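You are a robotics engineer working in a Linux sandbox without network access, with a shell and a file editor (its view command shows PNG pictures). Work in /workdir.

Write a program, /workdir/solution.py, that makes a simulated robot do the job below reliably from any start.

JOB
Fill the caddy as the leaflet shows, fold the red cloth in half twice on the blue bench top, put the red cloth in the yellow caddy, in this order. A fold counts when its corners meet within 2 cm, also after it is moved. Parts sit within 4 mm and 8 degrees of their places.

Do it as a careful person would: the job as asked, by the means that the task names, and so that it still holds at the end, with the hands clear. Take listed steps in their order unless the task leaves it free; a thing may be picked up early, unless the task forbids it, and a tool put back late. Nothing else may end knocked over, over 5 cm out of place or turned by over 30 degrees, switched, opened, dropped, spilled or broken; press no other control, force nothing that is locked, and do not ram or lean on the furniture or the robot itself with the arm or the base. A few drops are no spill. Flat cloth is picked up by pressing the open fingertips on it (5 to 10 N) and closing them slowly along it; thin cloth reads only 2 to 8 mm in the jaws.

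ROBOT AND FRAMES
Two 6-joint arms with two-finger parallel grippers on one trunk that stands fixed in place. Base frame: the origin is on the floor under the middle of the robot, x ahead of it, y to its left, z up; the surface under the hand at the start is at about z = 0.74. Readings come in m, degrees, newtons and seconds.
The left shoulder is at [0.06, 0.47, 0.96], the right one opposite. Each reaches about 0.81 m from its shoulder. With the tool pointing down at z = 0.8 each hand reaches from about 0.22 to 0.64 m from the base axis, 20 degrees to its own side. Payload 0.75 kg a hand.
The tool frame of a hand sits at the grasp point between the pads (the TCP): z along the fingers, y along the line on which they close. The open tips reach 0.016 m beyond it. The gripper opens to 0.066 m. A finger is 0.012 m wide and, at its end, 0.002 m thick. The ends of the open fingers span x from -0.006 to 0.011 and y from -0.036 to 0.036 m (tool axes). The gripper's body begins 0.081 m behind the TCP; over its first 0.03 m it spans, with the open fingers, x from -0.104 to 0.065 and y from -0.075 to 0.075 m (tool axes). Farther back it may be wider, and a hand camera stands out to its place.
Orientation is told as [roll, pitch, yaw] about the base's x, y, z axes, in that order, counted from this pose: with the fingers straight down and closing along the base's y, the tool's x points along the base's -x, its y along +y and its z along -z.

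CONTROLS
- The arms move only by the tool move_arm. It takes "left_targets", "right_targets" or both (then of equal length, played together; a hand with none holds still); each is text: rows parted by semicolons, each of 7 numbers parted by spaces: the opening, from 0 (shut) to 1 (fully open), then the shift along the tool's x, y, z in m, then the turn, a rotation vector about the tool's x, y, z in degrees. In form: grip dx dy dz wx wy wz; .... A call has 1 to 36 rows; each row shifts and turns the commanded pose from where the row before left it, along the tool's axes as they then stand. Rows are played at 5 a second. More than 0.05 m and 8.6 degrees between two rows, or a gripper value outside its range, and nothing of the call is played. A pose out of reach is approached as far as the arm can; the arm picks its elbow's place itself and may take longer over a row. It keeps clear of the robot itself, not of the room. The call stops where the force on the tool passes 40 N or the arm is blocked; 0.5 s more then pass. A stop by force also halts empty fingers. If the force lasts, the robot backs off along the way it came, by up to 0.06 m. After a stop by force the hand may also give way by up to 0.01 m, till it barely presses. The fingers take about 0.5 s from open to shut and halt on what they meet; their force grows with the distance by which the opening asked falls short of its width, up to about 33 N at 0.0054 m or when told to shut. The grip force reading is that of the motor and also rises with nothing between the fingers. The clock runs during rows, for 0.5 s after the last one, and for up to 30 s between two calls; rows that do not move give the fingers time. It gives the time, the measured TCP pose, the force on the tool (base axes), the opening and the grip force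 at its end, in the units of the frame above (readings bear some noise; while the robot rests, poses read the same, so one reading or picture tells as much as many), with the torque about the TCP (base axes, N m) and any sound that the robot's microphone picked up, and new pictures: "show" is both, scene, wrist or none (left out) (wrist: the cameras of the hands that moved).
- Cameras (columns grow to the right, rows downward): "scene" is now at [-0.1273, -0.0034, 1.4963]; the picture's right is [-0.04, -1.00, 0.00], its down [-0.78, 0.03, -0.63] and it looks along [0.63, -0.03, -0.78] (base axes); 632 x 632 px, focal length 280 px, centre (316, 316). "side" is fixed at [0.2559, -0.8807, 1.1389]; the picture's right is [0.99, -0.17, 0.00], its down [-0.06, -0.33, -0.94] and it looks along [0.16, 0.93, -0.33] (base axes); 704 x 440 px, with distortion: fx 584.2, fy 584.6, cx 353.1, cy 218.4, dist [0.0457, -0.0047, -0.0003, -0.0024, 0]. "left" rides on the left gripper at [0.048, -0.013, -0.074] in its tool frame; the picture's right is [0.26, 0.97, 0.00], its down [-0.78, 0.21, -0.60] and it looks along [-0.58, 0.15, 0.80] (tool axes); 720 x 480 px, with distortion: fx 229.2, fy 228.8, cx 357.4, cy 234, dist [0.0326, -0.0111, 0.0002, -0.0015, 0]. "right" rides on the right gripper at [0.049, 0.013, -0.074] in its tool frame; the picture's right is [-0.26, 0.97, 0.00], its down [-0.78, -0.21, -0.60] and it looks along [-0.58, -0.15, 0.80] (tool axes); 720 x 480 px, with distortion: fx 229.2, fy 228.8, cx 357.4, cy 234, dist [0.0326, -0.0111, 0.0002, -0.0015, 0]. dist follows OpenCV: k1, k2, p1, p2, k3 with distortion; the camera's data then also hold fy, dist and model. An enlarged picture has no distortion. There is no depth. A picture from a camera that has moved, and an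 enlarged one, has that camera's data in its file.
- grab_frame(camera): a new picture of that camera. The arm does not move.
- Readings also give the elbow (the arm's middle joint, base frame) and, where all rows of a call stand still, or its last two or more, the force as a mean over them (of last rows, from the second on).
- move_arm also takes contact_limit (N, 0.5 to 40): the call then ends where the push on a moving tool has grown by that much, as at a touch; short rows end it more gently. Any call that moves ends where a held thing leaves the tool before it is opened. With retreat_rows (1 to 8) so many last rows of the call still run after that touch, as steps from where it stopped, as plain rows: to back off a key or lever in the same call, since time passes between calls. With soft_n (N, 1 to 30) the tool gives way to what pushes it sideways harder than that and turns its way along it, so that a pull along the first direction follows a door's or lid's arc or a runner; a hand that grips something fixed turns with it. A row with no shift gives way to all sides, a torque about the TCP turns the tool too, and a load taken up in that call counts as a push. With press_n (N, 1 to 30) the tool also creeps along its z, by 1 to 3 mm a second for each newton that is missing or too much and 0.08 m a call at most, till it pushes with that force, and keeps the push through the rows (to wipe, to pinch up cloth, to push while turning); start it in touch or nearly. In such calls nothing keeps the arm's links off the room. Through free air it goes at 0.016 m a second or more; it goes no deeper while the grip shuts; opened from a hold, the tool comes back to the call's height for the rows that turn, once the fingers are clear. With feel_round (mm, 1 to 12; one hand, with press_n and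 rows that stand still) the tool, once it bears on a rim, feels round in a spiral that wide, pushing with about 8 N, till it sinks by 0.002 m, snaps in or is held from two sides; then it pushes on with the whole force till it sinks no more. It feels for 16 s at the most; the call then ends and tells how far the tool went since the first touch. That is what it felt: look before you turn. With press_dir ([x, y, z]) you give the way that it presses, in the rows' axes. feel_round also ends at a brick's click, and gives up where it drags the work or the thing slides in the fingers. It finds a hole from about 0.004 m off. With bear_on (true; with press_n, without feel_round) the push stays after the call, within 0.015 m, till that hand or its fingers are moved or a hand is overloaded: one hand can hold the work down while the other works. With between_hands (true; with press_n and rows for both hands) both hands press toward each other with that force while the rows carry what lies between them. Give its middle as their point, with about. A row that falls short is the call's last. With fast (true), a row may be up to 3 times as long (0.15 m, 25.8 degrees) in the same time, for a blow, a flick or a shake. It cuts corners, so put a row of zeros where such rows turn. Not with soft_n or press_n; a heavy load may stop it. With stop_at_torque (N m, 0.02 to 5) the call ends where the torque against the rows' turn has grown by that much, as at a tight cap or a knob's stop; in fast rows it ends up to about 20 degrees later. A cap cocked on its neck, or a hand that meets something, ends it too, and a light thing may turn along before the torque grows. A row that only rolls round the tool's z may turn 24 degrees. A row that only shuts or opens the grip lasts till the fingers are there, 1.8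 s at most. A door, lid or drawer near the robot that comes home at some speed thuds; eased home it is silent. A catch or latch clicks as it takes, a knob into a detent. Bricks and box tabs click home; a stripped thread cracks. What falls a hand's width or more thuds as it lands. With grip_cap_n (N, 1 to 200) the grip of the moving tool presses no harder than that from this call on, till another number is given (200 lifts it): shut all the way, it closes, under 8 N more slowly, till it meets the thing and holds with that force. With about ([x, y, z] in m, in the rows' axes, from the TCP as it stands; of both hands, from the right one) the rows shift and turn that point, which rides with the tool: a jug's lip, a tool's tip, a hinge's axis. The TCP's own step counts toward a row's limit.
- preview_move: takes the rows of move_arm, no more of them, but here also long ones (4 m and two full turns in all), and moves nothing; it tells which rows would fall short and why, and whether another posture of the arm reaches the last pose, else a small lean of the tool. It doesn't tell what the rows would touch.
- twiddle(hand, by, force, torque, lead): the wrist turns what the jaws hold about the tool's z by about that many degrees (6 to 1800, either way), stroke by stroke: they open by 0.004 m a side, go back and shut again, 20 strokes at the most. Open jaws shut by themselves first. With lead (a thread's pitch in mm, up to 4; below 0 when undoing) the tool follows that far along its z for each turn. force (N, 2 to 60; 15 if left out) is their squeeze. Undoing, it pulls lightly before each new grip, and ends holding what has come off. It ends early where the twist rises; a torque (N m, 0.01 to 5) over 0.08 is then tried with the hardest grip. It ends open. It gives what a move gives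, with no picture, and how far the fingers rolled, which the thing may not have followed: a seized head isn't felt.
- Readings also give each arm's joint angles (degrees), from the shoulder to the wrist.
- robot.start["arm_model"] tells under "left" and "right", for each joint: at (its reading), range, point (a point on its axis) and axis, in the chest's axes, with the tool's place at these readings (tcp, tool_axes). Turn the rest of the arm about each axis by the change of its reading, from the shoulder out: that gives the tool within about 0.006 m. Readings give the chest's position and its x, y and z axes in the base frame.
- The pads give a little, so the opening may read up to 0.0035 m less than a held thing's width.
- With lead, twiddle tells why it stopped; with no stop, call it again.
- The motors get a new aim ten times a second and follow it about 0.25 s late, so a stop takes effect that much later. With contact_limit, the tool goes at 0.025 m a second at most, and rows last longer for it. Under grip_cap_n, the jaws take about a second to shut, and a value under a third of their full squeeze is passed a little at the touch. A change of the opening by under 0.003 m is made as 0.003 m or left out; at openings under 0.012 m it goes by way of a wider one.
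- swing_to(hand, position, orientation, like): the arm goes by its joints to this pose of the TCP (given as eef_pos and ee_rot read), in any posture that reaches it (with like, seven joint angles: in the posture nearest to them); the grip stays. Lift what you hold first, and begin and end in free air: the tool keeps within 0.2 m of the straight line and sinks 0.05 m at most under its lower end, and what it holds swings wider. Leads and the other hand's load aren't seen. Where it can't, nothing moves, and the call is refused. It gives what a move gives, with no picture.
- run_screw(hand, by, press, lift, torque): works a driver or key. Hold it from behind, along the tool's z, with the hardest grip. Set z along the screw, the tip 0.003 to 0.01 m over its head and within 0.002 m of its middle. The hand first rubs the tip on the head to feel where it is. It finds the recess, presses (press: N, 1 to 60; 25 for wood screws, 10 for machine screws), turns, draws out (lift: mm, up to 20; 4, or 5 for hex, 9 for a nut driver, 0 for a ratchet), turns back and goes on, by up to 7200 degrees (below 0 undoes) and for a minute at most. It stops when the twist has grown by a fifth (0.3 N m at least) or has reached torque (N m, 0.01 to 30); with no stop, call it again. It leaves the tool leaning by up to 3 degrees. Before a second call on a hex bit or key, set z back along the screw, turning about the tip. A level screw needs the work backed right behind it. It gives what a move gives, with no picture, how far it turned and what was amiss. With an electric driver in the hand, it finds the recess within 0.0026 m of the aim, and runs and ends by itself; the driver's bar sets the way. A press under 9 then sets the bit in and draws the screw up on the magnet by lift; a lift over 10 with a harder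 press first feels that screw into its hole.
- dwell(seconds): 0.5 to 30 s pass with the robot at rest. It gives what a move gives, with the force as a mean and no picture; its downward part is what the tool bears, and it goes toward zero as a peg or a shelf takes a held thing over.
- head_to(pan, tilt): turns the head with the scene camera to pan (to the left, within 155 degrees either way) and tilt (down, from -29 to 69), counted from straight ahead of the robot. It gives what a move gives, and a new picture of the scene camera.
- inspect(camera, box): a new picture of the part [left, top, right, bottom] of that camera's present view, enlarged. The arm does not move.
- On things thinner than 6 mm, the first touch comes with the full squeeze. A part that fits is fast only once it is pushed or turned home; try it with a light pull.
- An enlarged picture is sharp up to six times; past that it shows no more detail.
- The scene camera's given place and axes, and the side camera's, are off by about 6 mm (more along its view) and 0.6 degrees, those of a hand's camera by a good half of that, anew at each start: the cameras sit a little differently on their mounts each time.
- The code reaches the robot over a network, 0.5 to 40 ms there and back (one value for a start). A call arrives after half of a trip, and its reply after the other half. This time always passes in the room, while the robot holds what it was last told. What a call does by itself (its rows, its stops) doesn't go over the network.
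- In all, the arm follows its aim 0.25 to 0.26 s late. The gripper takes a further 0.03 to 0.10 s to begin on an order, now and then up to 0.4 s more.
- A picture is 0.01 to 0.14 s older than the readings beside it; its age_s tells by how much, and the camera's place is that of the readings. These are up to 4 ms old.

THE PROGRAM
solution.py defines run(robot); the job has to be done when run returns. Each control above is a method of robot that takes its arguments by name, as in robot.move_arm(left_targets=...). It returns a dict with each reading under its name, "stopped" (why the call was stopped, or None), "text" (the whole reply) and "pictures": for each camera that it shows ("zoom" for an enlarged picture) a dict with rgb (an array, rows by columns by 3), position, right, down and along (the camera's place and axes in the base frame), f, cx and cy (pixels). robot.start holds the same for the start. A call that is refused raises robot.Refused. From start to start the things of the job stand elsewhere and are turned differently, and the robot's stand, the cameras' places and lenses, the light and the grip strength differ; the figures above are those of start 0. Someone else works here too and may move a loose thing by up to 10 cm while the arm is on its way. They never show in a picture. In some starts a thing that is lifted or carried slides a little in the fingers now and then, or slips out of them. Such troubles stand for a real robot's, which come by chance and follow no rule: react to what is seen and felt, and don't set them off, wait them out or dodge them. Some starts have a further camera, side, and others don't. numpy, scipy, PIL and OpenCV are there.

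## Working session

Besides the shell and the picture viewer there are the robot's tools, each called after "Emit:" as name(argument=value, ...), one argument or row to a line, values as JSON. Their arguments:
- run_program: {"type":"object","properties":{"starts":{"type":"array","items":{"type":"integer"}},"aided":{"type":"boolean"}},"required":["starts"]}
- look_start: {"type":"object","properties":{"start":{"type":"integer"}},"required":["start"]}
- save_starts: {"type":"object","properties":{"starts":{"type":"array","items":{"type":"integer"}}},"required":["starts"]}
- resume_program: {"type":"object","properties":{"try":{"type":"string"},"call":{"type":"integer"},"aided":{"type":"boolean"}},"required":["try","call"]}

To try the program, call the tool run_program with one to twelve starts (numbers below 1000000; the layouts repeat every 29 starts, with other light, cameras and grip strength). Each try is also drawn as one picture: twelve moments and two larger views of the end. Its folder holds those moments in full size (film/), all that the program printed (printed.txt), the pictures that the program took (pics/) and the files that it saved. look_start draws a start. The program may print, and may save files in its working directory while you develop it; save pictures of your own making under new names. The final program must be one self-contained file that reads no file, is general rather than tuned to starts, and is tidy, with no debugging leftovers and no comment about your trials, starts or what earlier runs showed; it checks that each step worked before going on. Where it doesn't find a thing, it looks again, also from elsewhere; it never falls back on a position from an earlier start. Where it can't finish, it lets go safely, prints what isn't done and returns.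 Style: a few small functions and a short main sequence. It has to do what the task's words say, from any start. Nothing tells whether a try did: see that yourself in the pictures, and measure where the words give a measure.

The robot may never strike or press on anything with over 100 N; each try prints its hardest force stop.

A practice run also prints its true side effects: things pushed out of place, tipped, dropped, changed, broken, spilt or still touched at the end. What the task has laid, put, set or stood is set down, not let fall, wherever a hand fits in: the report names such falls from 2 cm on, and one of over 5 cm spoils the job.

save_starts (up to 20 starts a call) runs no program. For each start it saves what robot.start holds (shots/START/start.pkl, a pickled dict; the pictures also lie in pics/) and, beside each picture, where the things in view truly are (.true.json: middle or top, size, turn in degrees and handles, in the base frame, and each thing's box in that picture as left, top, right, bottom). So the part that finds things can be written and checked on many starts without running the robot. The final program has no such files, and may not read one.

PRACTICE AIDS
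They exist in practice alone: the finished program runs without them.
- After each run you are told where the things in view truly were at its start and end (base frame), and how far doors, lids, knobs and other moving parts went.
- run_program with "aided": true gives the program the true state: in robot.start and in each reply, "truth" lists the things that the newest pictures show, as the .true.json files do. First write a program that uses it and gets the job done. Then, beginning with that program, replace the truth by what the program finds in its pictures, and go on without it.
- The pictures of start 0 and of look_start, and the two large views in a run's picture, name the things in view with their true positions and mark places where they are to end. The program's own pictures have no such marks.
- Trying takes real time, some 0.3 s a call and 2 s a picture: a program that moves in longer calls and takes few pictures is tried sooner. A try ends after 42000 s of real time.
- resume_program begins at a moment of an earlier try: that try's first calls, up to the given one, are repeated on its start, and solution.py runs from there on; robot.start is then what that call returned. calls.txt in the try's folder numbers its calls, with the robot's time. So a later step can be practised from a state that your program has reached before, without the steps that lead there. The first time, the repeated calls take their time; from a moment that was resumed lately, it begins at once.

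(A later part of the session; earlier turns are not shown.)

```bash
cd /workdir && cat src/g_main.py src/e_haul.py; cat mkf.sh strip.py
```

```text
# ---------------------------------------------------------------- the job

def withdraw(cell):
    """Let go safely: what a hand holds is lowered first."""
    for arm in cell.arms:
        with contextlib.suppress(Trouble, cell.robot.Refused):
            drop = (arm.tip() if arm.held is None else (arm.hand() @ arm.held)[:3, 3])[2] - BENCH - 0.01
            if arm.grip == 0 and arm.reading("finger_gap") > 0.001 and drop > 0.01:
                arm.move(arm.eased(shifted(arm.hand(), -UP * drop)), contact_limit=15)
        with contextlib.suppress(Trouble, cell.robot.Refused):
            arm.held = None
            arm.jaws(max(arm.grip, 0.7))
            if arm.tip()[2] < BENCH + 0.15:
                rise(arm)


def persist(cell, step, *arguments, till=None):
    """Take a step with the cloth, and anew after a mishap; `till` looks whether it has worked."""
    for _ in range(3):
        try:
            outcome = step(cell, *arguments)
            if till is None:
                return outcome
        except Trouble as trouble:
            print(f"{trouble}; trying again")
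            withdraw(cell)
        if till and till():
            return
    raise Trouble(f"the step '{step.__name__.replace('_', ' ')}' doesn't work")


def halved(cell, size, side):
    """Whether the cloth, which had that depth and width, is now half as long on one side."""
    cloth = see_cloth(cell)
    seen = np.array([cloth.depth, cloth.width])
    if np.abs(seen - size / (1 + np.eye(2)[side])).max() < 0.035:
        return True
    if np.abs(seen - size).max() < 0.045:
        return False
    raise Trouble("the cloth is out of shape")


def in_bay(cell):
    """Whether the cloth lies in the caddy's bay."""
    cloth = see_cloth(cell)
    cloth_truth(cell,'bay',F=cell.caddy@frame(origin=BAY)) #DEV
    return norm((apply(inv(cell.caddy), cloth.middle) - BAY)[:2]) < 0.07


def make_room(cell):
    """Slide the caddy to the right where it would keep the right hand from the cloth."""
    overview(cell)
    cell.home = cell.caddy
    if right_limit(cell) > 0.08:
        haul(cell, [shifted(cell.home, EY * (limit - right_limit(cell))) for limit in (0.02, 0.04, 0.06, 0.07, 0.08)], 0.018)


def fold(cell):
    make_room(cell)
    flat = see_cloth(cell)
    size = np.array([flat.depth, flat.width])
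    persist(cell, first_fold, flat.depth, till=lambda: halved(cell, size, 0))
    cell.more=dict(size=size,home=cell.home); save(cell,'fold1') #DEV
    persist(cell, second_fold, persist(cell, Brink, END_GRIP), till=lambda: halved(cell, size / (2, 1), 1))


def put_away(cell):
    """Slide the caddy within the left hand's reach, and lay the cloth in it."""
    haul(cell, BERTHS, 0.018)
    recalibrate(cell.left)
    errors = cell.left.errors
    persist(cell, turn_cloth)
    cell.more=dict(home=cell.home,errors=errors); save(cell,'turned') #DEV
    persist(cell, lay_in, persist(cell, Brink, CORNER_GRIP), errors, till=lambda: in_bay(cell))


def slide_back(cell):
    if cell.home is not None:
        haul(cell, [cell.home], 0.026)


def check(cell):
    """Look it all over; a part that has left its hole is put back."""
    missing = [part.name for part in PARTS if not (seated(cell, part) or stow(cell, part))] + ["cloth"] * (not in_bay(cell))
    if missing:
        raise Trouble(f"not seen in the caddy: {', '.join(missing)}")


def run(robot):
    cell = Cell(robot)
    todo = {"fill the caddy": fill, "fold the cloth": fold, "put the cloth in the caddy": put_away,
            "slide the caddy back": slide_back, "check it all": check}
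    try:
        _note(robot.start) #DEV
        survey(cell)
        if TRUTH: cell.G=to_scene(cell) #DEV
        for arm in cell.arms:
            calibrate(arm)
        for name, step in list(todo.items()):
            step(cell)
            del todo[name]
            save(cell,step.__name__) #DEV
        print("The job is done.")
    except Exception as trouble:
        import traceback; print(traceback.format_exc()[-900:]) #DEV
        withdraw(cell)
            slide_back(cell)
            todo.pop("slide the caddy back", None)
        print(f"Stopped, because {trouble}. Not done: {', '.join(todo)}.")
# ---------------------------------------------------------------- sliding the caddy

BERTHS = [on_bench(point) for point in ((0.385, -0.125), (0.37, -0.13), (0.35, -0.135))]   # the left hand reaches the bay there
PIVOT = frame(origin=(0.06, 0, 0))  # the filled caddy turns most readily about this point
WALL_GRIPS = np.array([             # in the caddy's frame; none leans over the parts
    tip_pose((x, y, 0.013 + 0.008 * np.sin(tilt)), yaw, tilt)
    for xs, ys, yaws, tilts in [([-0.128], (-0.08, 0, 0.06), (90, -90), (0, 15, 30)),
                                ((-0.085, -0.04), (-0.122, 0.122), [0], (0, 15, 30)),
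                                ([-0.04], (-0.122, 0.122), [180], [0]), ([-0.08], (-0.122, 0.122), [180], (0, 15))]
    for x, y, yaw, tilt in itertools.product(xs, ys, rad(yaws), rad(tilts))])


def find_clutter(cell):
    """Points of the bench that something other than the filled caddy covers."""
    view = overview(cell)
    covered = np.float32(colours(view) != "bench")
    own = [caddy_corners(cell.caddy, 0.008), *(corners_round(part, seat(cell.caddy, part), 0.005) for part in PARTS)]
    for points in own:
        view.blank(covered, points)
    points = np.array(list(itertools.product(np.arange(0.18, 0.76, 0.01), np.arange(-0.8, 0.3, 0.01), [BENCH])))
    return points[sample(cv2.blur(covered, (5, 5)), view.pixel(points)[None])[0] > 0.6]


def swept(route, clutter):
    """How many points of the clutter the caddy meets in these poses."""
    return (np.abs(apply_each(inv(route), clutter[None])[0, ..., :2]) < 0.145).all(-1).any(0).sum()


def routes(start, goal):
    """Ways for the caddy, as poses a short step apart: its pivot goes by a third place, and it turns on the way."""
    (first, last), yaw = ((pose @ PIVOT)[:2, 3] for pose in (start, goal)), heading(start[:, 0])
    spin = heading((inv(start) @ goal)[:, 0])
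    right, left = sorted((first[1], last[1]))
    places = [first, last, *itertools.product((0.38, 0.42, 0.46, 0.5), (right - 0.04, (right + left) / 2, left + 0.1))]
    spins = [spin] if abs(spin) < rad(140) else [spin, spin - 2 * np.pi * np.sign(spin)]
    for spin, via, share in itertools.product(spins, places, (0, 0.5, 1)):
        stops, steps = np.array([[*first, yaw], [*via, yaw + spin * share], [*last, yaw + spin]]), []
        for a, b in itertools.pairwise(stops):
            steps += list(np.linspace(a, b, int(np.ceil(norm((b - a) / [0.02, 0.02, rad(7)]))), endpoint=False))
        yield np.array([on_bench(step, step[2]) @ inv(PIVOT) for step in steps + [stops[-1]]])


def grip_costs(arm, route):
    """For each step of a route and each wall grip: how hard it wrings the fingers; inf where the arm can't follow."""
    hands = route[:, None] @ WALL_GRIPS
    points, wrists = hands[..., :3, 3], hands[..., :3, 3] - WRIST * hands[..., :3, 2]
    stretch, outward = norm(wrists - arm.shoulder, axis=-1), unit((wrists - arm.shoulder)[..., :2])
    lean, spin = ((hands[..., :2, 2] * outward).sum(-1), np.cross(hands[..., :3, 1], UP)[..., :2])
    fine = ((0.22 + 0.5 * lean < stretch) & (stretch < 0.575) & ((spin * outward).sum(-1) > np.cos(rad(150)))
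            & (np.minimum(points, (points + wrists) / 2)[..., 0] > 0.29))
    weights = apply_each(route, np.array([[[0.04, 0, 0]]]))[0, :, 0]
    shifts, turns = np.diff(weights, axis=0), np.diff(np.unwrap([heading(pose[:, 0]) for pose in route]))
    lengths = np.hypot(norm(shifts, axis=1), 0.1 * turns)[:, None]
    torques = 0.1 ** 2 * turns[:, None] + np.cross(weights[1:, None] - points[1:], shifts[:, None])[..., 2]
    return np.where(fine[1:] & fine[:-1], lengths * (1 + np.abs(lean[1:]) + (torques / lengths / 0.08) ** 4), np.inf)


def plan_haul(cell, route, clutter):
    """The cost of a route with its best grips, the first of these with its arm, and the part of the route that it serves."""
    grips = list(itertools.product((cell.right, cell.left), WALL_GRIPS))
    totals, lasts = np.zeros(len(grips)), np.zeros(len(grips), int)
    for costs in np.c_[grip_costs(cell.right, route), 1.5 * grip_costs(cell.left, route)][::-1]:
        change = totals > totals.min() + 0.5
        totals, lasts = costs + np.where(change, totals.min() + 0.5, totals), np.where(change, 1, lasts + 1)
    return totals.min() + 0.05 * swept(route, clutter), *grips[totals.argmin()], route[:lasts[totals.argmin()] + 1]


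def haul(cell, goals, within):
    """Slide the caddy by its wall to the clearest of some poses, till its corners are about that near their places."""
    clutter = find_clutter(cell)
    goal = min(goals, key=lambda goal: swept(goal[None], clutter))
    print('goal',goal[:2,3],[swept(g[None],clutter) for g in goals]) #DEV
    for slack in np.linspace(0, 0.014, 8):
        if norm(gap(cell.caddy, goal) * np.repeat([1, 0.11], 3)) < within + slack:
            return
        cost, arm, grip, route = min((plan_haul(cell, route, clutter) for route in routes(cell.caddy, goal)),
                                     key=lambda plan: plan[0])
        print('haul',arm.side,round(cost,2),len(route),grip[:3,3],np.degrees([heading(grip[:,1])-np.pi/2,np.arccos(-grip[2,2])]).round(),route[-1][:2,3],round(np.degrees(heading(route[-1][:,0])))) #DEV
        if cost == np.inf:
            break
        try:
            slide_by_wall(arm, route @ grip)
            leave_wall(arm)
        except Trouble as trouble:
            print(f"{trouble}; trying again")
            leave_wall(arm)
            recalibrate(arm)
        caddy_truth(cell,route[-1]) #DEV
    raise Trouble("the caddy doesn't slide to its place")


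def slide_by_wall(arm, hands):
    """Pinch the caddy's wall with the first of these poses and go slowly through the others, bearing some weight.
    The caddy lags in its turn, which wrings the fingers apart; the hand makes up for that at the end."""
    arm.swing(arm.raised(hands[0], 0.16))
    arm.jaws(0.3)
    arm.doubt[[12, 13], [12, 13]] += 0.003 ** 2
    arm.sight(fit_caddy, 40, 0.012)
    arm.move(arm.raised(hands[0], 0.04))
    arm.settle(arm.raised(hands[0], 0.025), 0.003)
    arm.move(hands[0], step=0.008)
    arm.jaws(0.22, 0.16, 0.1, 0, 0, grip_cap_n=200)
    say(arm,'wall',hands[0]) #DEV
    wall = arm.reading("finger_gap")
    if not 0.002 < wall < 0.009:
        raise Trouble("the fingers missed the caddy's wall")
    arm.move(*(shifted(blend(a, b, share), UP * 0.004) for a, b in itertools.pairwise(hands) for share in (1 / 3, 2 / 3, 1)))
    say(arm,'hauled',hands[-1]) #DEV
    lag = np.sign(gap(arm.hand(), hands[-1])[5]) * min((arm.reading("finger_gap") - wall) / 0.014, rad(15))
    if abs(lag) > rad(3):
        arm.move(*(arm.eased(leaned(shifted(hands[-1], UP * 0.004), UP * lag * share)) for share in np.linspace(0.2, 1, 5)))
        say(arm,f'led {np.degrees(lag):.0f}',hands[-1]) #DEV


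def leave_wall(arm):
    """Let go of the caddy, and see where it is now."""
    arm.jaws(0.2, 0.3)
    arm.move(arm.raised(arm.hand(), 0.04), arm.raised(arm.hand(), 0.15), step=0.02)
    survey(arm.cell)


#!/bin/bash
/workdir/mk.sh d_fill e_haul f_fold x_dev x_dev2 g_main x_resume
# strip.py: build the final, self-contained solution.py
import re,subprocess
s=''.join(open(f'/workdir/src/{n}.py').read().rstrip('\n')+'\n\n\n' for n in 'a_base b_view b_item c_arm d_fill e_haul f_fold g_main'.split())
s='\n'.join(l for l in s.split('\n') if '#DEV' not in l).rstrip('\n')+'\n'
open('/workdir/solution.py','w').write(s); compile(s,'s','exec')
print(len(s.split('\n')),'lines; longest',max(map(len,s.split('\n'))),'; leftovers',re.findall(r"\b(?:V\[|TRUTH|keep\(|say\(|mm\()",s))
```

```bash
cd /workdir && cat src/d_fill.py | grep -v '#DEV'
```

```text
# ---------------------------------------------------------------- filling the caddy

CARRY = 0.135                       # how far a part is lifted to pass over the others
BODY = list(itertools.product(np.linspace(-0.11, 0.07, 13), np.linspace(-0.08, 0.08, 12), [-0.081]))   # the gripper's underside


def corners_round(part, pose, margin):
    reach = part.radius + margin
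    return apply(pose, list(itertools.product((-reach, reach), (-reach, reach), (-0.01, part.height + 0.005))))


def seat(caddy, part):
    """A part's pose in its hole."""
    return caddy @ frame(origin=(*HOLES[part.name][:2], FLOOR))


def grasp(part, foot, yaw, tilt):
    return tool_pose(foot + UP * part.grip, yaw, tilt)


def placing(goal, grip, yaw):
    """The tool's pose, at about that yaw, that puts a part on the goal; grip is the tool's pose in the part's frame."""
    return goal @ frame(turn(UP * (yaw + np.pi / 2 - heading((goal @ grip)[:, 1])))) @ grip


def approach(arm, hand):
    """Two poses on the way to a grip: high over the parts, and just behind it."""
    hover = hand @ frame(origin=(0, 0, -0.055))
    return arm.raised(hover, max(0.06, BENCH + 0.2 - hover[2, 3])), hover


def work_area(cell):
    y = cell.caddy[1, 3]
    return np.array(list(itertools.product((0.2, 0.7), (y - 0.36, y + 0.5), (BENCH, BENCH + 0.12))))


def overview(cell):
    """A scene picture of the work area; if the caddy has been moved, it is found anew."""
    cell.clear()
    if abs(cell.reply["head pan, tilt"][0]) > 5:
        cell.turn_head(0)
    view, corners = cell.scene(work_area(cell)), caddy_corners(cell.caddy)
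    eye, _, met = fit_caddy(view, cell.caddy, (0.003, 0.005))
    if met.sum() < 80 or np.abs(view.pixel(corners, eye) - view.pixel(corners)).max() > 3:
        survey(cell)
        view = cell.scene(work_area(cell))
    return view


def lookouts(cell, view):
    """Pictures to search in, each with its camera: the scene's, then the hands' from above."""
    yield view, cell.scene
    for arm, aside, tilt in ((cell.right, 0, 15), (cell.left, 0.35, 15), (cell.right, 0.05, -10)):
        y = np.clip(cell.caddy[1, 3] + aside, arm.shoulder[1] - 0.4, arm.shoulder[1] + 0.4)
        arm.swing(arm.raised(tool_pose((0.3, y, 1.1), 0, rad(tilt)), 0))
        yield arm.look(work_area(cell)), arm.look
        arm.park()


def seated(cell, part):
    """Whether a part shows where it belongs: its cap to the scene camera, or else its outline to any."""
    goal = seat(cell.caddy, part)
    for _, camera in lookouts(cell, None):
        view = camera(corners_round(part, goal, 0.03))
        if camera == cell.scene and cap_cover(view, part, goal) > 0.3:
            return True
        pose, share = fit_part(view, part, goal, (0.004, 0.004, 0.003, 0.003, 0.003))
        if share > 0.42 and cap_cover(view, part, pose) > 0.1:
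            return True
    return False


def candidates(cell, scene, part):
    """Poses in which a part seems to stand, or else to lie, each with the share of its edges that were met."""
    for attitudes, spread, leans in ((UPRIGHT, (0.012, 0.012, 0.003), (0.003, 0.06)), (LYING, (0.003, 0.008, 0.008), [0.1])):
        for view, camera in lookouts(cell, scene):
            for guess in find_part(view, part, attitudes):
                close = camera(corners_round(part, guess, 0.03))
                for lean in leans:
                    pose, share = fit_part(close, part, guess, (*spread, lean, lean))
                    if share > 0.47 and plausible(close, part, pose):
                        yield settled(close, part, pose), share


def locate(cell, scene, part, tried):
    """A part's pose, or None. Faint candidates, and those tried in vain, count only if no better one turns up."""
    best, merit = None, 0
    for pose, share in candidates(cell, scene, part):
        share -= 0.13 * sum(norm((pose - other)[:3, 3]) < 0.03 and abs(pose - other)[2, 2] < 0.5 for other in tried)
        if share > merit:
            best, merit = pose, share
        if merit > 0.55:
            break
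    cell.clear()
    return best


def awkwardness(arm, part, foot, yaw, tilt):
    """How awkward it is to hold a standing part in this way; inf if the arm can't."""
    pose = grasp(part, foot, yaw, tilt)
    swerve, stretch = np.arccos(np.cos(yaw - arm.bearing(foot))), arm.stretch(shifted(pose, UP * 0.04))
    bend = arm.bend(pose)
    if swerve > rad(160) - 2 * tilt * (tilt > rad(20)) or not 0.2 + 0.25 * np.sin(tilt) < stretch <= STRETCH or bend < 0.2:
        return np.inf
    to_eye = unit(((pose @ arm.mount)[:3, 3] - foot)[:2])
    ways = [(seat(arm.cell.caddy, other)[:3, 3] - foot)[:2] for other in PARTS[:PARTS.index(part)]]
    hidden = any(norm(way) < 0.055 and unit(way) @ to_eye > 0.7 for way in ways)
    strain = 10 * max(0, stretch - 0.555) + 2 * max(0, 0.35 - bend)
    return tilt + swerve * (0.05 + tilt) + strain + hidden


def plan(arm, part, start, goal, tilts):
    """The least awkward way to move a part between two points: the tool's pose in the part's frame and its yaw
    at the goal. None if there is no way."""
    yaws, ways = rad(np.arange(0, 360, 10)), []
    for tilt in rad(tilts):
        costs = np.array([[awkwardness(arm, part, foot, yaw, tilt) for yaw in yaws] for foot in (start, goal)])
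        ways.append((costs.min(1).sum(), tilt, *yaws[costs.argmin(1)]))
    cost, tilt, yaw, end_yaw = min(ways)
    return (grasp(part, 0, yaw, tilt), end_yaw) if cost < np.inf else None


def free_spots(cell, view):
    """Points of the bench and of the caddy's bay with nothing near them."""
    tones = colours(view)
    bench = np.array(list(itertools.product(np.arange(0.28, 0.56, 0.02), np.arange(-0.7, 0.3, 0.02), [BENCH])))
    bay = apply(cell.caddy, list(itertools.product((-0.09, -0.06, -0.03), (-0.08, -0.04, 0, 0.04, 0.08), [FLOOR])))
    round_them = [along(angle) * reach for angle in rad(np.arange(0, 360, 20)) for reach in (0.01, 0.022, 0.034)]
    return np.concatenate([spots[sample(np.float32(tones == colour), view.pixel(spots[:, None] + round_them)).min(1) > 0.5]
                           for spots, colour in ((bench, "bench"), (bay, "yellow"))])


def choose_move(cell, spots, part, foot):
    """Arm, goal, grip and last yaw for a standing part: into the hole if that can be done, else to a better place."""
    goal = seat(cell.caddy, part)
    for arm in (cell.right, cell.left):
        way = plan(arm, part, foot, goal[:3, 3], range(0, 31, 5))
        if way and (arm is cell.right or arm.stretch(placing(goal, *way)) < 0.56):
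            return arm, goal, *way
    top = UP * (part.grip + 0.04)
    arm = min(cell.arms, key=lambda arm: arm.least_tilt(foot + top) + (arm is cell.left) * 0.1)

    def by_way_of(spot):
        """The lean that the move to a spot needs, and how awkward it is to set down there and to take up again."""
        tilt, again = max(arm.least_tilt(at + top) for at in (foot, spot)), cell.right.least_tilt(spot + top)
        if tilt + again == np.inf:
            return np.inf, tilt
        return (min(awkwardness(arm, part, spot, arm.bearing(spot) + swerve, tilt) for swerve in (-0.5, 0, 0.5))
                + 2 * awkwardness(cell.right, part, spot, cell.right.bearing(spot), again)
                + 0.2 * norm(spot - foot) + 5 * max(0, 0.33 - spot[0])), tilt

    costs, tilts = np.reshape([by_way_of(spot) for spot in spots], (-1, 2)).T
    for i in np.argsort(costs)[:np.isfinite(costs).sum()]:
        way = plan(arm, part, foot, spots[i], np.degrees(tilts[i]) + np.arange(0, 7, 2))
        if way:
            return arm, frame(origin=spots[i]), *way
    raise Trouble(f"no arm can move the {part.name}")


def choose_rescue(cell, spots, part, pose, view):
    """The same for a part that has fallen over. Leaning fingers stand it up by its cap;
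    where they have no room, it is first taken by its body and laid elsewhere."""
    busy = view.blank(np.float32(~np.isin(colours(view), ("bench", "yellow"))), Cloth(view).outline)
    busy = cv2.blur(view.blank(busy, corners_round(part, pose, 0.005)), (7, 7))
    by_cap = [tip_pose((0.6 * part.cap_radius, 0, part.cap_foot + 0.004), 0, tilt) for tilt in rad([60, 70])]
    by_body = [tip_pose((0.6 * part.radius, 0, 0.6 * part.shoulder), 0, tilt, roll)
               for tilt in rad([90, 70, 110]) for roll in (0, np.pi)]
    places = [frame(turn(UP * yaw), spot) for spot in sorted(spots, key=lambda spot: norm(spot - pose[:3, 3]))
              for yaw in rad(np.arange(0, 360, 15))]

    def works(arm, hand):
        body = apply(hand, BODY)
        crowded = (sample(busy, view.pixel(body)[None])[0] > 0.5) & (body[:, 2] < BENCH + 0.095)
        return not crowded.any() and all(map(arm.manages, (hand, *approach(arm, hand), arm.raised(hand, CARRY))))

    def beds(arm):
        for place in places:
            near = [place @ frame(LYING[i]) @ frame(origin=(-part.radius, 0, -part.height / 2)) for i in (0, -2, 2)]
            ends = apply(near[0], [UP * 0, UP * part.height])
            if norm(spots[:, None] - ends, axis=2).min(0).max() < 0.027 and all(works(arm, bed @ by_cap[1]) for bed in near):
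                yield near[0]

    for grip, arm in itertools.product(by_cap + by_body, (cell.right, cell.left)):
        if works(arm, pose @ grip):
            for goal in places if grip[2, 3] > part.shoulder else beds(arm):
                if works(arm, goal @ grip):
                    return arm, goal, grip, heading((goal @ grip)[:, 1]) - np.pi / 2
    raise Trouble(f"no arm can pick up the fallen {part.name}")


def take(arm, part, pose, grip):
    """Grip a part, with the tool at that pose in its frame, and lift it."""
    high, hover = approach(arm, pose @ grip)
    width = 2 * (part.cap_radius if grip[2, 3] > part.shoulder else part.radius)
    arm.swing(high)
    arm.grip = width / 0.066 + 0.33
    arm.move(hover)
    view = arm.look(corners_round(part, pose, 0.025))
    seen, share = fit_near(view, part, pose)
    if share < 0.45:
        raise Trouble(f"the {part.name} is no longer there")
    goal = settled(view, part, seen) @ grip @ frame(origin=(-0.0015, 0, 0))
    arm.move(goal @ frame(origin=(0, 0, -0.012)), step=0.02)
    arm.settle(goal, 0.0025, 3)
    arm.jaws(*np.arange(arm.grip - 0.07, (width - 0.002) / 0.066, -0.055), 0, 0, grip_cap_n=25)
    if not width - 0.005 < arm.reading("finger_gap") < 2 * part.radius + 0.004:
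        raise Trouble(f"the fingers missed the {part.name}")
    hand = arm.hand()
    arm.held = inv(hand) @ settled(view, part, seen)
    arm.move(shifted(hand, UP * 0.034), arm.raised(hand, CARRY), step=0.015)


def sight_held(arm, part, sightings, hole=()):
    """Measure how the part lies in the fingers, in a picture that also holds the points round its hole.
    Reflections and edges behind it can mislead, so of the weighted sightings the one nearest to the others counts."""
    hand, weight = arm.hand(), 1
    view = arm.look([*corners_round(part, hand @ arm.held, 0.02), *hole])
    pose, share = fit_part(view, part, hand @ arm.held, (0.004, 0.004, 0.004, 0.03, 0.03))
    slid, more = max((fit_part(view, part, hand @ arm.held, (0.008, 0.008, 0.02, lean, lean)) for lean in (0.03, 0.25)),
                     key=lambda fit: fit[1])
    if max(share, more) < 0.45:
        raise Trouble(f"the {part.name} isn't seen in the fingers")
    if more > share + 0.12:
        pose, sightings[:] = slid, [(inv(hand) @ slid, 0)]
    if part.shiny and len(hole):
        pose, clearness = fit_foot(view, part, pose, (hand @ sightings[-1][0])[:3, 3])
        weight = (clearness / 0.085) ** 2
    sightings.insert(0, (inv(hand) @ pose, weight))
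    arm.held = min((held for held, _ in sightings),
                   key=lambda held: sum(weight * norm((held - other)[:3, 3]) for other, weight in sightings))
    return view


def sight_hole(arm, part, goal, sightings):
    """Look at the held part over the caddy. Gives its seat as the arm would go to it, if enough of the caddy shows."""
    caddy = arm.cell.caddy
    view = sight_held(arm, part, sightings, corners_round(part, seat(caddy, part), 0.04)[::2] + UP * RIM)
    eye, _, met = fit_caddy(view, caddy)
    return seat(view.pose @ inv(eye) @ caddy, part) if met.sum() >= 20 else goal


def hold_over(arm, goal, yaw, height):
    return arm.raised(placing(goal, inv(arm.held), yaw), height)


def lower(arm, goal, mouth):
    """Lower the held part's foot to the goal, or till it meets something; it is brought dead on line
    at the height of the hole's mouth. Gives the height that is left, and the aim at which it barely touched."""
    lagging, foot, light = 0, (arm.hand() @ arm.held)[:3, 3], arm.aim
    for _ in range(40):
        miss, height = goal[:3, 3] - foot, foot[2] - goal[2, 3]
        if height < 0.001 or lagging > 0.0045:
            break
        inside = height < mouth - 0.005
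        off_line = 0 < height - mouth < 0.005 and norm(miss[:2]) > 0.0006 and lagging < 0.002
        drop = min(height, 0.005) if inside else 0 if off_line else 0.002
        due = foot + arm.creep(arm.held[:3, 3], np.r_[miss[:2] * (0 if inside else 0.8), -drop])
        foot, light = (arm.hand() @ arm.held)[:3, 3], arm.aim if lagging < 0.0018 else light
        lagging = max(0, 0.9 * lagging + foot[2] - due[2])
    return foot[2] - goal[2, 3], light


def let_go(arm, room):
    """Open by so much, undo any spring of the arm to the side, and withdraw."""
    hand = arm.hand()
    arm.jaws(*np.minimum((np.r_[0.003, 0.007, room] + arm.reading("finger_gap")) / 0.066, 1))
    arm.held = None
    arm.settle(shifted(hand, UP * (arm.hand() - hand)[2, 3]), 0.003, 2)
    arm.move(arm.raised(hand, 0.035), arm.raised(hand, 0.09), step=0.015)


def feel_in(arm, goal):
    """Feel round for the hole with a part that bears on its rim. Gives the height that is left."""
    arm.cell.call("move_arm", **{f"{arm.side}_targets": "0 0 0 0 0 0 0; 0 0 0 0 0 0 0"},
                  press_n=5, feel_round=4, press_dir=(-arm.hand()[2, :3]).tolist())
    arm.aim, arm.stopped = arm.read(), True
    return (arm.hand() @ arm.held - goal)[2, 3]


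def insert(arm, part, yaw):
    """Put the held part into its hole."""
    goal, mouth = seat(arm.cell.caddy, part), RIM - FLOOR
    arm.carry(hold_over(arm, goal, yaw, CARRY))
    for attempt in range(4):
        sightings = [(arm.held, 1)]
        for height in (0.055, 0.035 - 0.004 * attempt, 0.012):
            arm.move(hold_over(arm, goal, yaw, mouth + height), step=0.015)
            goal = sight_hole(arm, part, goal, sightings)
        left, _ = lower(arm, goal, mouth)
        if 0.008 < left < mouth - 0.006:
            left, _ = lower(arm, goal, mouth)
        if left > 0.012:
            left = feel_in(arm, goal)
        if left < 0.012:
            return let_go(arm, 0.011)
        arm.move(arm.raised(arm.hand(), 0.03), step=0.01)
    raise Trouble(f"the {part.name} doesn't go into its hole")


def set_down(arm, part, goal, yaw):
    """Set the held part down on the bench."""
    arm.carry(hold_over(arm, goal, yaw, CARRY))
    sightings = [(arm.held, 1)]
    for height in (0.06, 0.03):
        arm.move(hold_over(arm, goal, yaw, height), step=0.015)
        with contextlib.suppress(Trouble):
            sight_held(arm, part, sightings)
    arm.move(hold_over(arm, goal, yaw, 0.014), step=0.015)
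    _, light = lower(arm, frame(origin=(*(arm.hand() @ arm.held)[:2, 3], goal[2, 3] - 0.003 - 0.017 * goal[2, 2])), -1)
    arm.cell.play({arm: [(light, arm.grip)]})
    let_go(arm, 0.028)


def recover(arm, part, spots):
    """After a mishap: stand a part that is still held by its cap on a free spot, and withdraw."""
    with contextlib.suppress(Trouble):
        hand = arm.hand()
        if arm.held is None or arm.reading("finger_gap") < 0.008:
            return let_go(arm, 0.015)
        for spot in sorted(spots, key=lambda spot: norm(spot - hand[:3, 3])):
            goal, grip, yaw = frame(origin=spot), inv(arm.held), arm.bearing(spot)
            if grip[2, 3] > part.shoulder and arm.manages(shifted(placing(goal, grip, yaw), UP * 0.03)):
                arm.move(arm.raised(hand, 0.034), arm.raised(hand, 0.08), step=0.015)
                return set_down(arm, part, goal, yaw)
    withdraw(arm.cell)


def move_on(cell, view, part, pose):
    """Move a part on from a pose. Tells whether it went to its hole."""
    spots = free_spots(cell, view)
    arm, goal, grip, yaw = (choose_move(cell, spots, part, pose[:3, 3]) if pose[2, 2] > 0.5 else
                            choose_rescue(cell, spots, part, pose, view))
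    direct = np.allclose(goal, seat(cell.caddy, part))
    try:
        take(arm, part, pose, grip)
        insert(arm, part, yaw) if direct else set_down(arm, part, goal, yaw)
    except Trouble:
        recover(arm, part, spots)
        raise
    return direct


def stow(cell, part):
    """Bring a part into its hole, by way of the bench where no one grip reaches both places. Tells whether it is in."""
    view, tried = overview(cell), []
    for _ in range(7):
        pose, direct = locate(cell, view, part, tried), False
        if pose is None:
            break
        try:
            direct = move_on(cell, view, part, pose)
        except Trouble as trouble:
            print(f"{trouble}; trying again")
            tried.append(pose)
        view = overview(cell)
        if direct and seated(cell, part):
            return True
        if len(tried) == 4:
            break
    return False


def fill(cell):
    """Stow the four bottles, then the rest. A part that can't be had is tried again once others are out of its way."""
    left = list(PARTS)
    for part in PARTS[:4] + PARTS * 2:
        if part in left and stow(cell, part):
            left.remove(part)
    if left:
        raise Trouble(f"not in its hole: {', '.join(part.name for part in left)}")
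```

```bash
cd /workdir && tail -40 runs/154_start120/log.txt | cut -c1-260; grep -n "stop" runs/154_start120/calls.txt | cut -c1-300 | tail -20
```

```text
STOP 782.9 stopped in row 2 (left hand): the force on the tool passed its limit at 40 N (the readings [([0.3289, 0.9416, 0.7399], [-2.9, -15.2, 6.5])]
STOP 784.9 stopped (left hand): the force on the tool passed its limit at 50 N (the readings are from [([0.3361, 0.928, 0.7421], [-2.9, -14.3, 4.7])]
C see 785.9 [345, 749, 6] rel [[-4, -17, -5], [-2, -2, -3], [-4, -15, -1]] S 18 pairs 16 15 0.776 0.27 
  seen [[0, 0], [0, 0], [26, 26], [8, -4]] box-own [-9, 0] [20, -168] size [170, 183] 6
brink 0.9335
STOP 787.0 stopped (left hand): the force on the tool passed its limit at 57 N (the readings are from [([0.3336, 0.9281, 0.7435], [3.1, -0.3, -9.5])]
STOP 791.8 stopped in row 2 (left hand): the force on the tool passed its limit at 62 N (the readings [([0.3315, 0.9358, 0.758], [-2.6, -13.3, 5.6])]
stopped in row 2 (left hand): the force on the tool passed its limit at 62 N (the readings are from after the stop); the commanded pose is now the measured one; trying again
C see 798.4 [345, 749, 6] rel [[-4, -17, -5], [-2, -2, -3], [-4, -15, -1]] S 18 pairs 16 15 0.776 0.27 
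  seen [[1, 0], [0, 1], [27, 27], [8, -3]] box-own [-9, 0] [20, -168] size [171, 183] 6
brink 0.9337
felt [-0. -1.] [0, 1, 0] [1.4, 1.1, 14.2]
STOP 812.1 stopped in row 4 (left hand): the force on the tool passed its limit at 40 N (the readings [([0.3332, 0.9384, 0.7392], [-1.2, -6.1, 1.2])]
stopped in row 4 (left hand): the force on the tool passed its limit at 40 N (the readings are from after the stop); the commanded pose is now the measured one; trying again
Traceback (most recent call last):
  File "solution.py", line 2126, in run
    step(cell)
    ~~~~^^^^^^
  File "solution.py", line 2100, in put_away
    persist(cell, lay_in, persist(cell, Brink, CORNER_GRIP), errors, till=lambda: in_bay(cell))
                          ~~~~~~~^^^^^^^^^^^^^^^^^^^^^^^^^^
  File "solution.py", line 2055, in persist
    raise Trouble(f"the step '{step.__name__.replace('_', ' ')}' doesn't work")
<run_path>.Trouble: the step 'Brink' doesn't work

over 176 0.4
goal [ 0.438 -0.037] [np.int64(0)]
haul right 2.03 13 [-0.043 -0.122  0.029] [-180.    0.] [0.444 0.012] -81
calib right 99 [-1.2  0.1  2.2 -0.3  0.  -0.1]
wall r t 832.5 [ 0.34  -0.25   0.768] [-0.5 -0.5 -1.3  0.3  0.3  0.1] F [0.4, 1.4, 8.8] gap 0.0036 33.2
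hauled r t 840.3 [0.313 0.035 0.772] [-4.2  1.5  2.6 -0.3 -0.4  2. ] F [-10.6, -17.3, -0.4] gap 0.0047 32.5
led -5 r t 841.8 [0.316 0.036 0.775] [-0.7  2.2  5.8  0.3  0.3 -4.2] F [4.8, 13.6, -6.1] gap 0.0058 32.9
caddy [0.447 0.028] -75.0 off plan [ 3. 17.  6.] seen [-0. -0.  0.] [[0, 0, 0, 0], [-1, 0, 0, 0], [0, 1, 0, 0], [0, 1, 0, 0], [-1, -1, 0, 0], [0, 0, 0, 0], [-1, -1, 0, 0]]
haul left 0.59 21 [-0.037 -0.122  0.029] [0. 0.] [ 0.438 -0.037] -177
calib left 141 [-0.5  0.1  0.7  0.2 -0.   0.1]
wall l t 860.6 [0.32  0.034 0.766] [ 0.3  1.9 -2.7  0.   0.3 -0.1] F [6.0, -10.3, 10.3] gap 0.0036 32.8
hauled l t 873.9 [0.475 0.094 0.772] [ 6.   6.4  2.8  0.7 -0.3  2.1] F [-15.4, 17.8, 0.4] gap 0.0047 33.4
led -5 l t 875.4 [0.466 0.087 0.768] [-2.2 -0.2 -0.7 -0.2  0.4 -3.8] F [21.3, -17.2, -8.7] gap 0.0058 33.4
caddy [ 0.448 -0.041] -170.0 off plan [10. -5.  7.] seen [ 0.  1. -0.] [[-1, -1, 0, 0], [-1, 0, 0, 0], [0, -2, 0, 0], [0, -2, 0, 0], [-1, 0, 0, 0], [-1, 0, 0, 0], [0, -1, 0, 0]]
Stopped, because the step 'Brink' doesn't work. Not done: put the cloth in the caddy, check it all.
```

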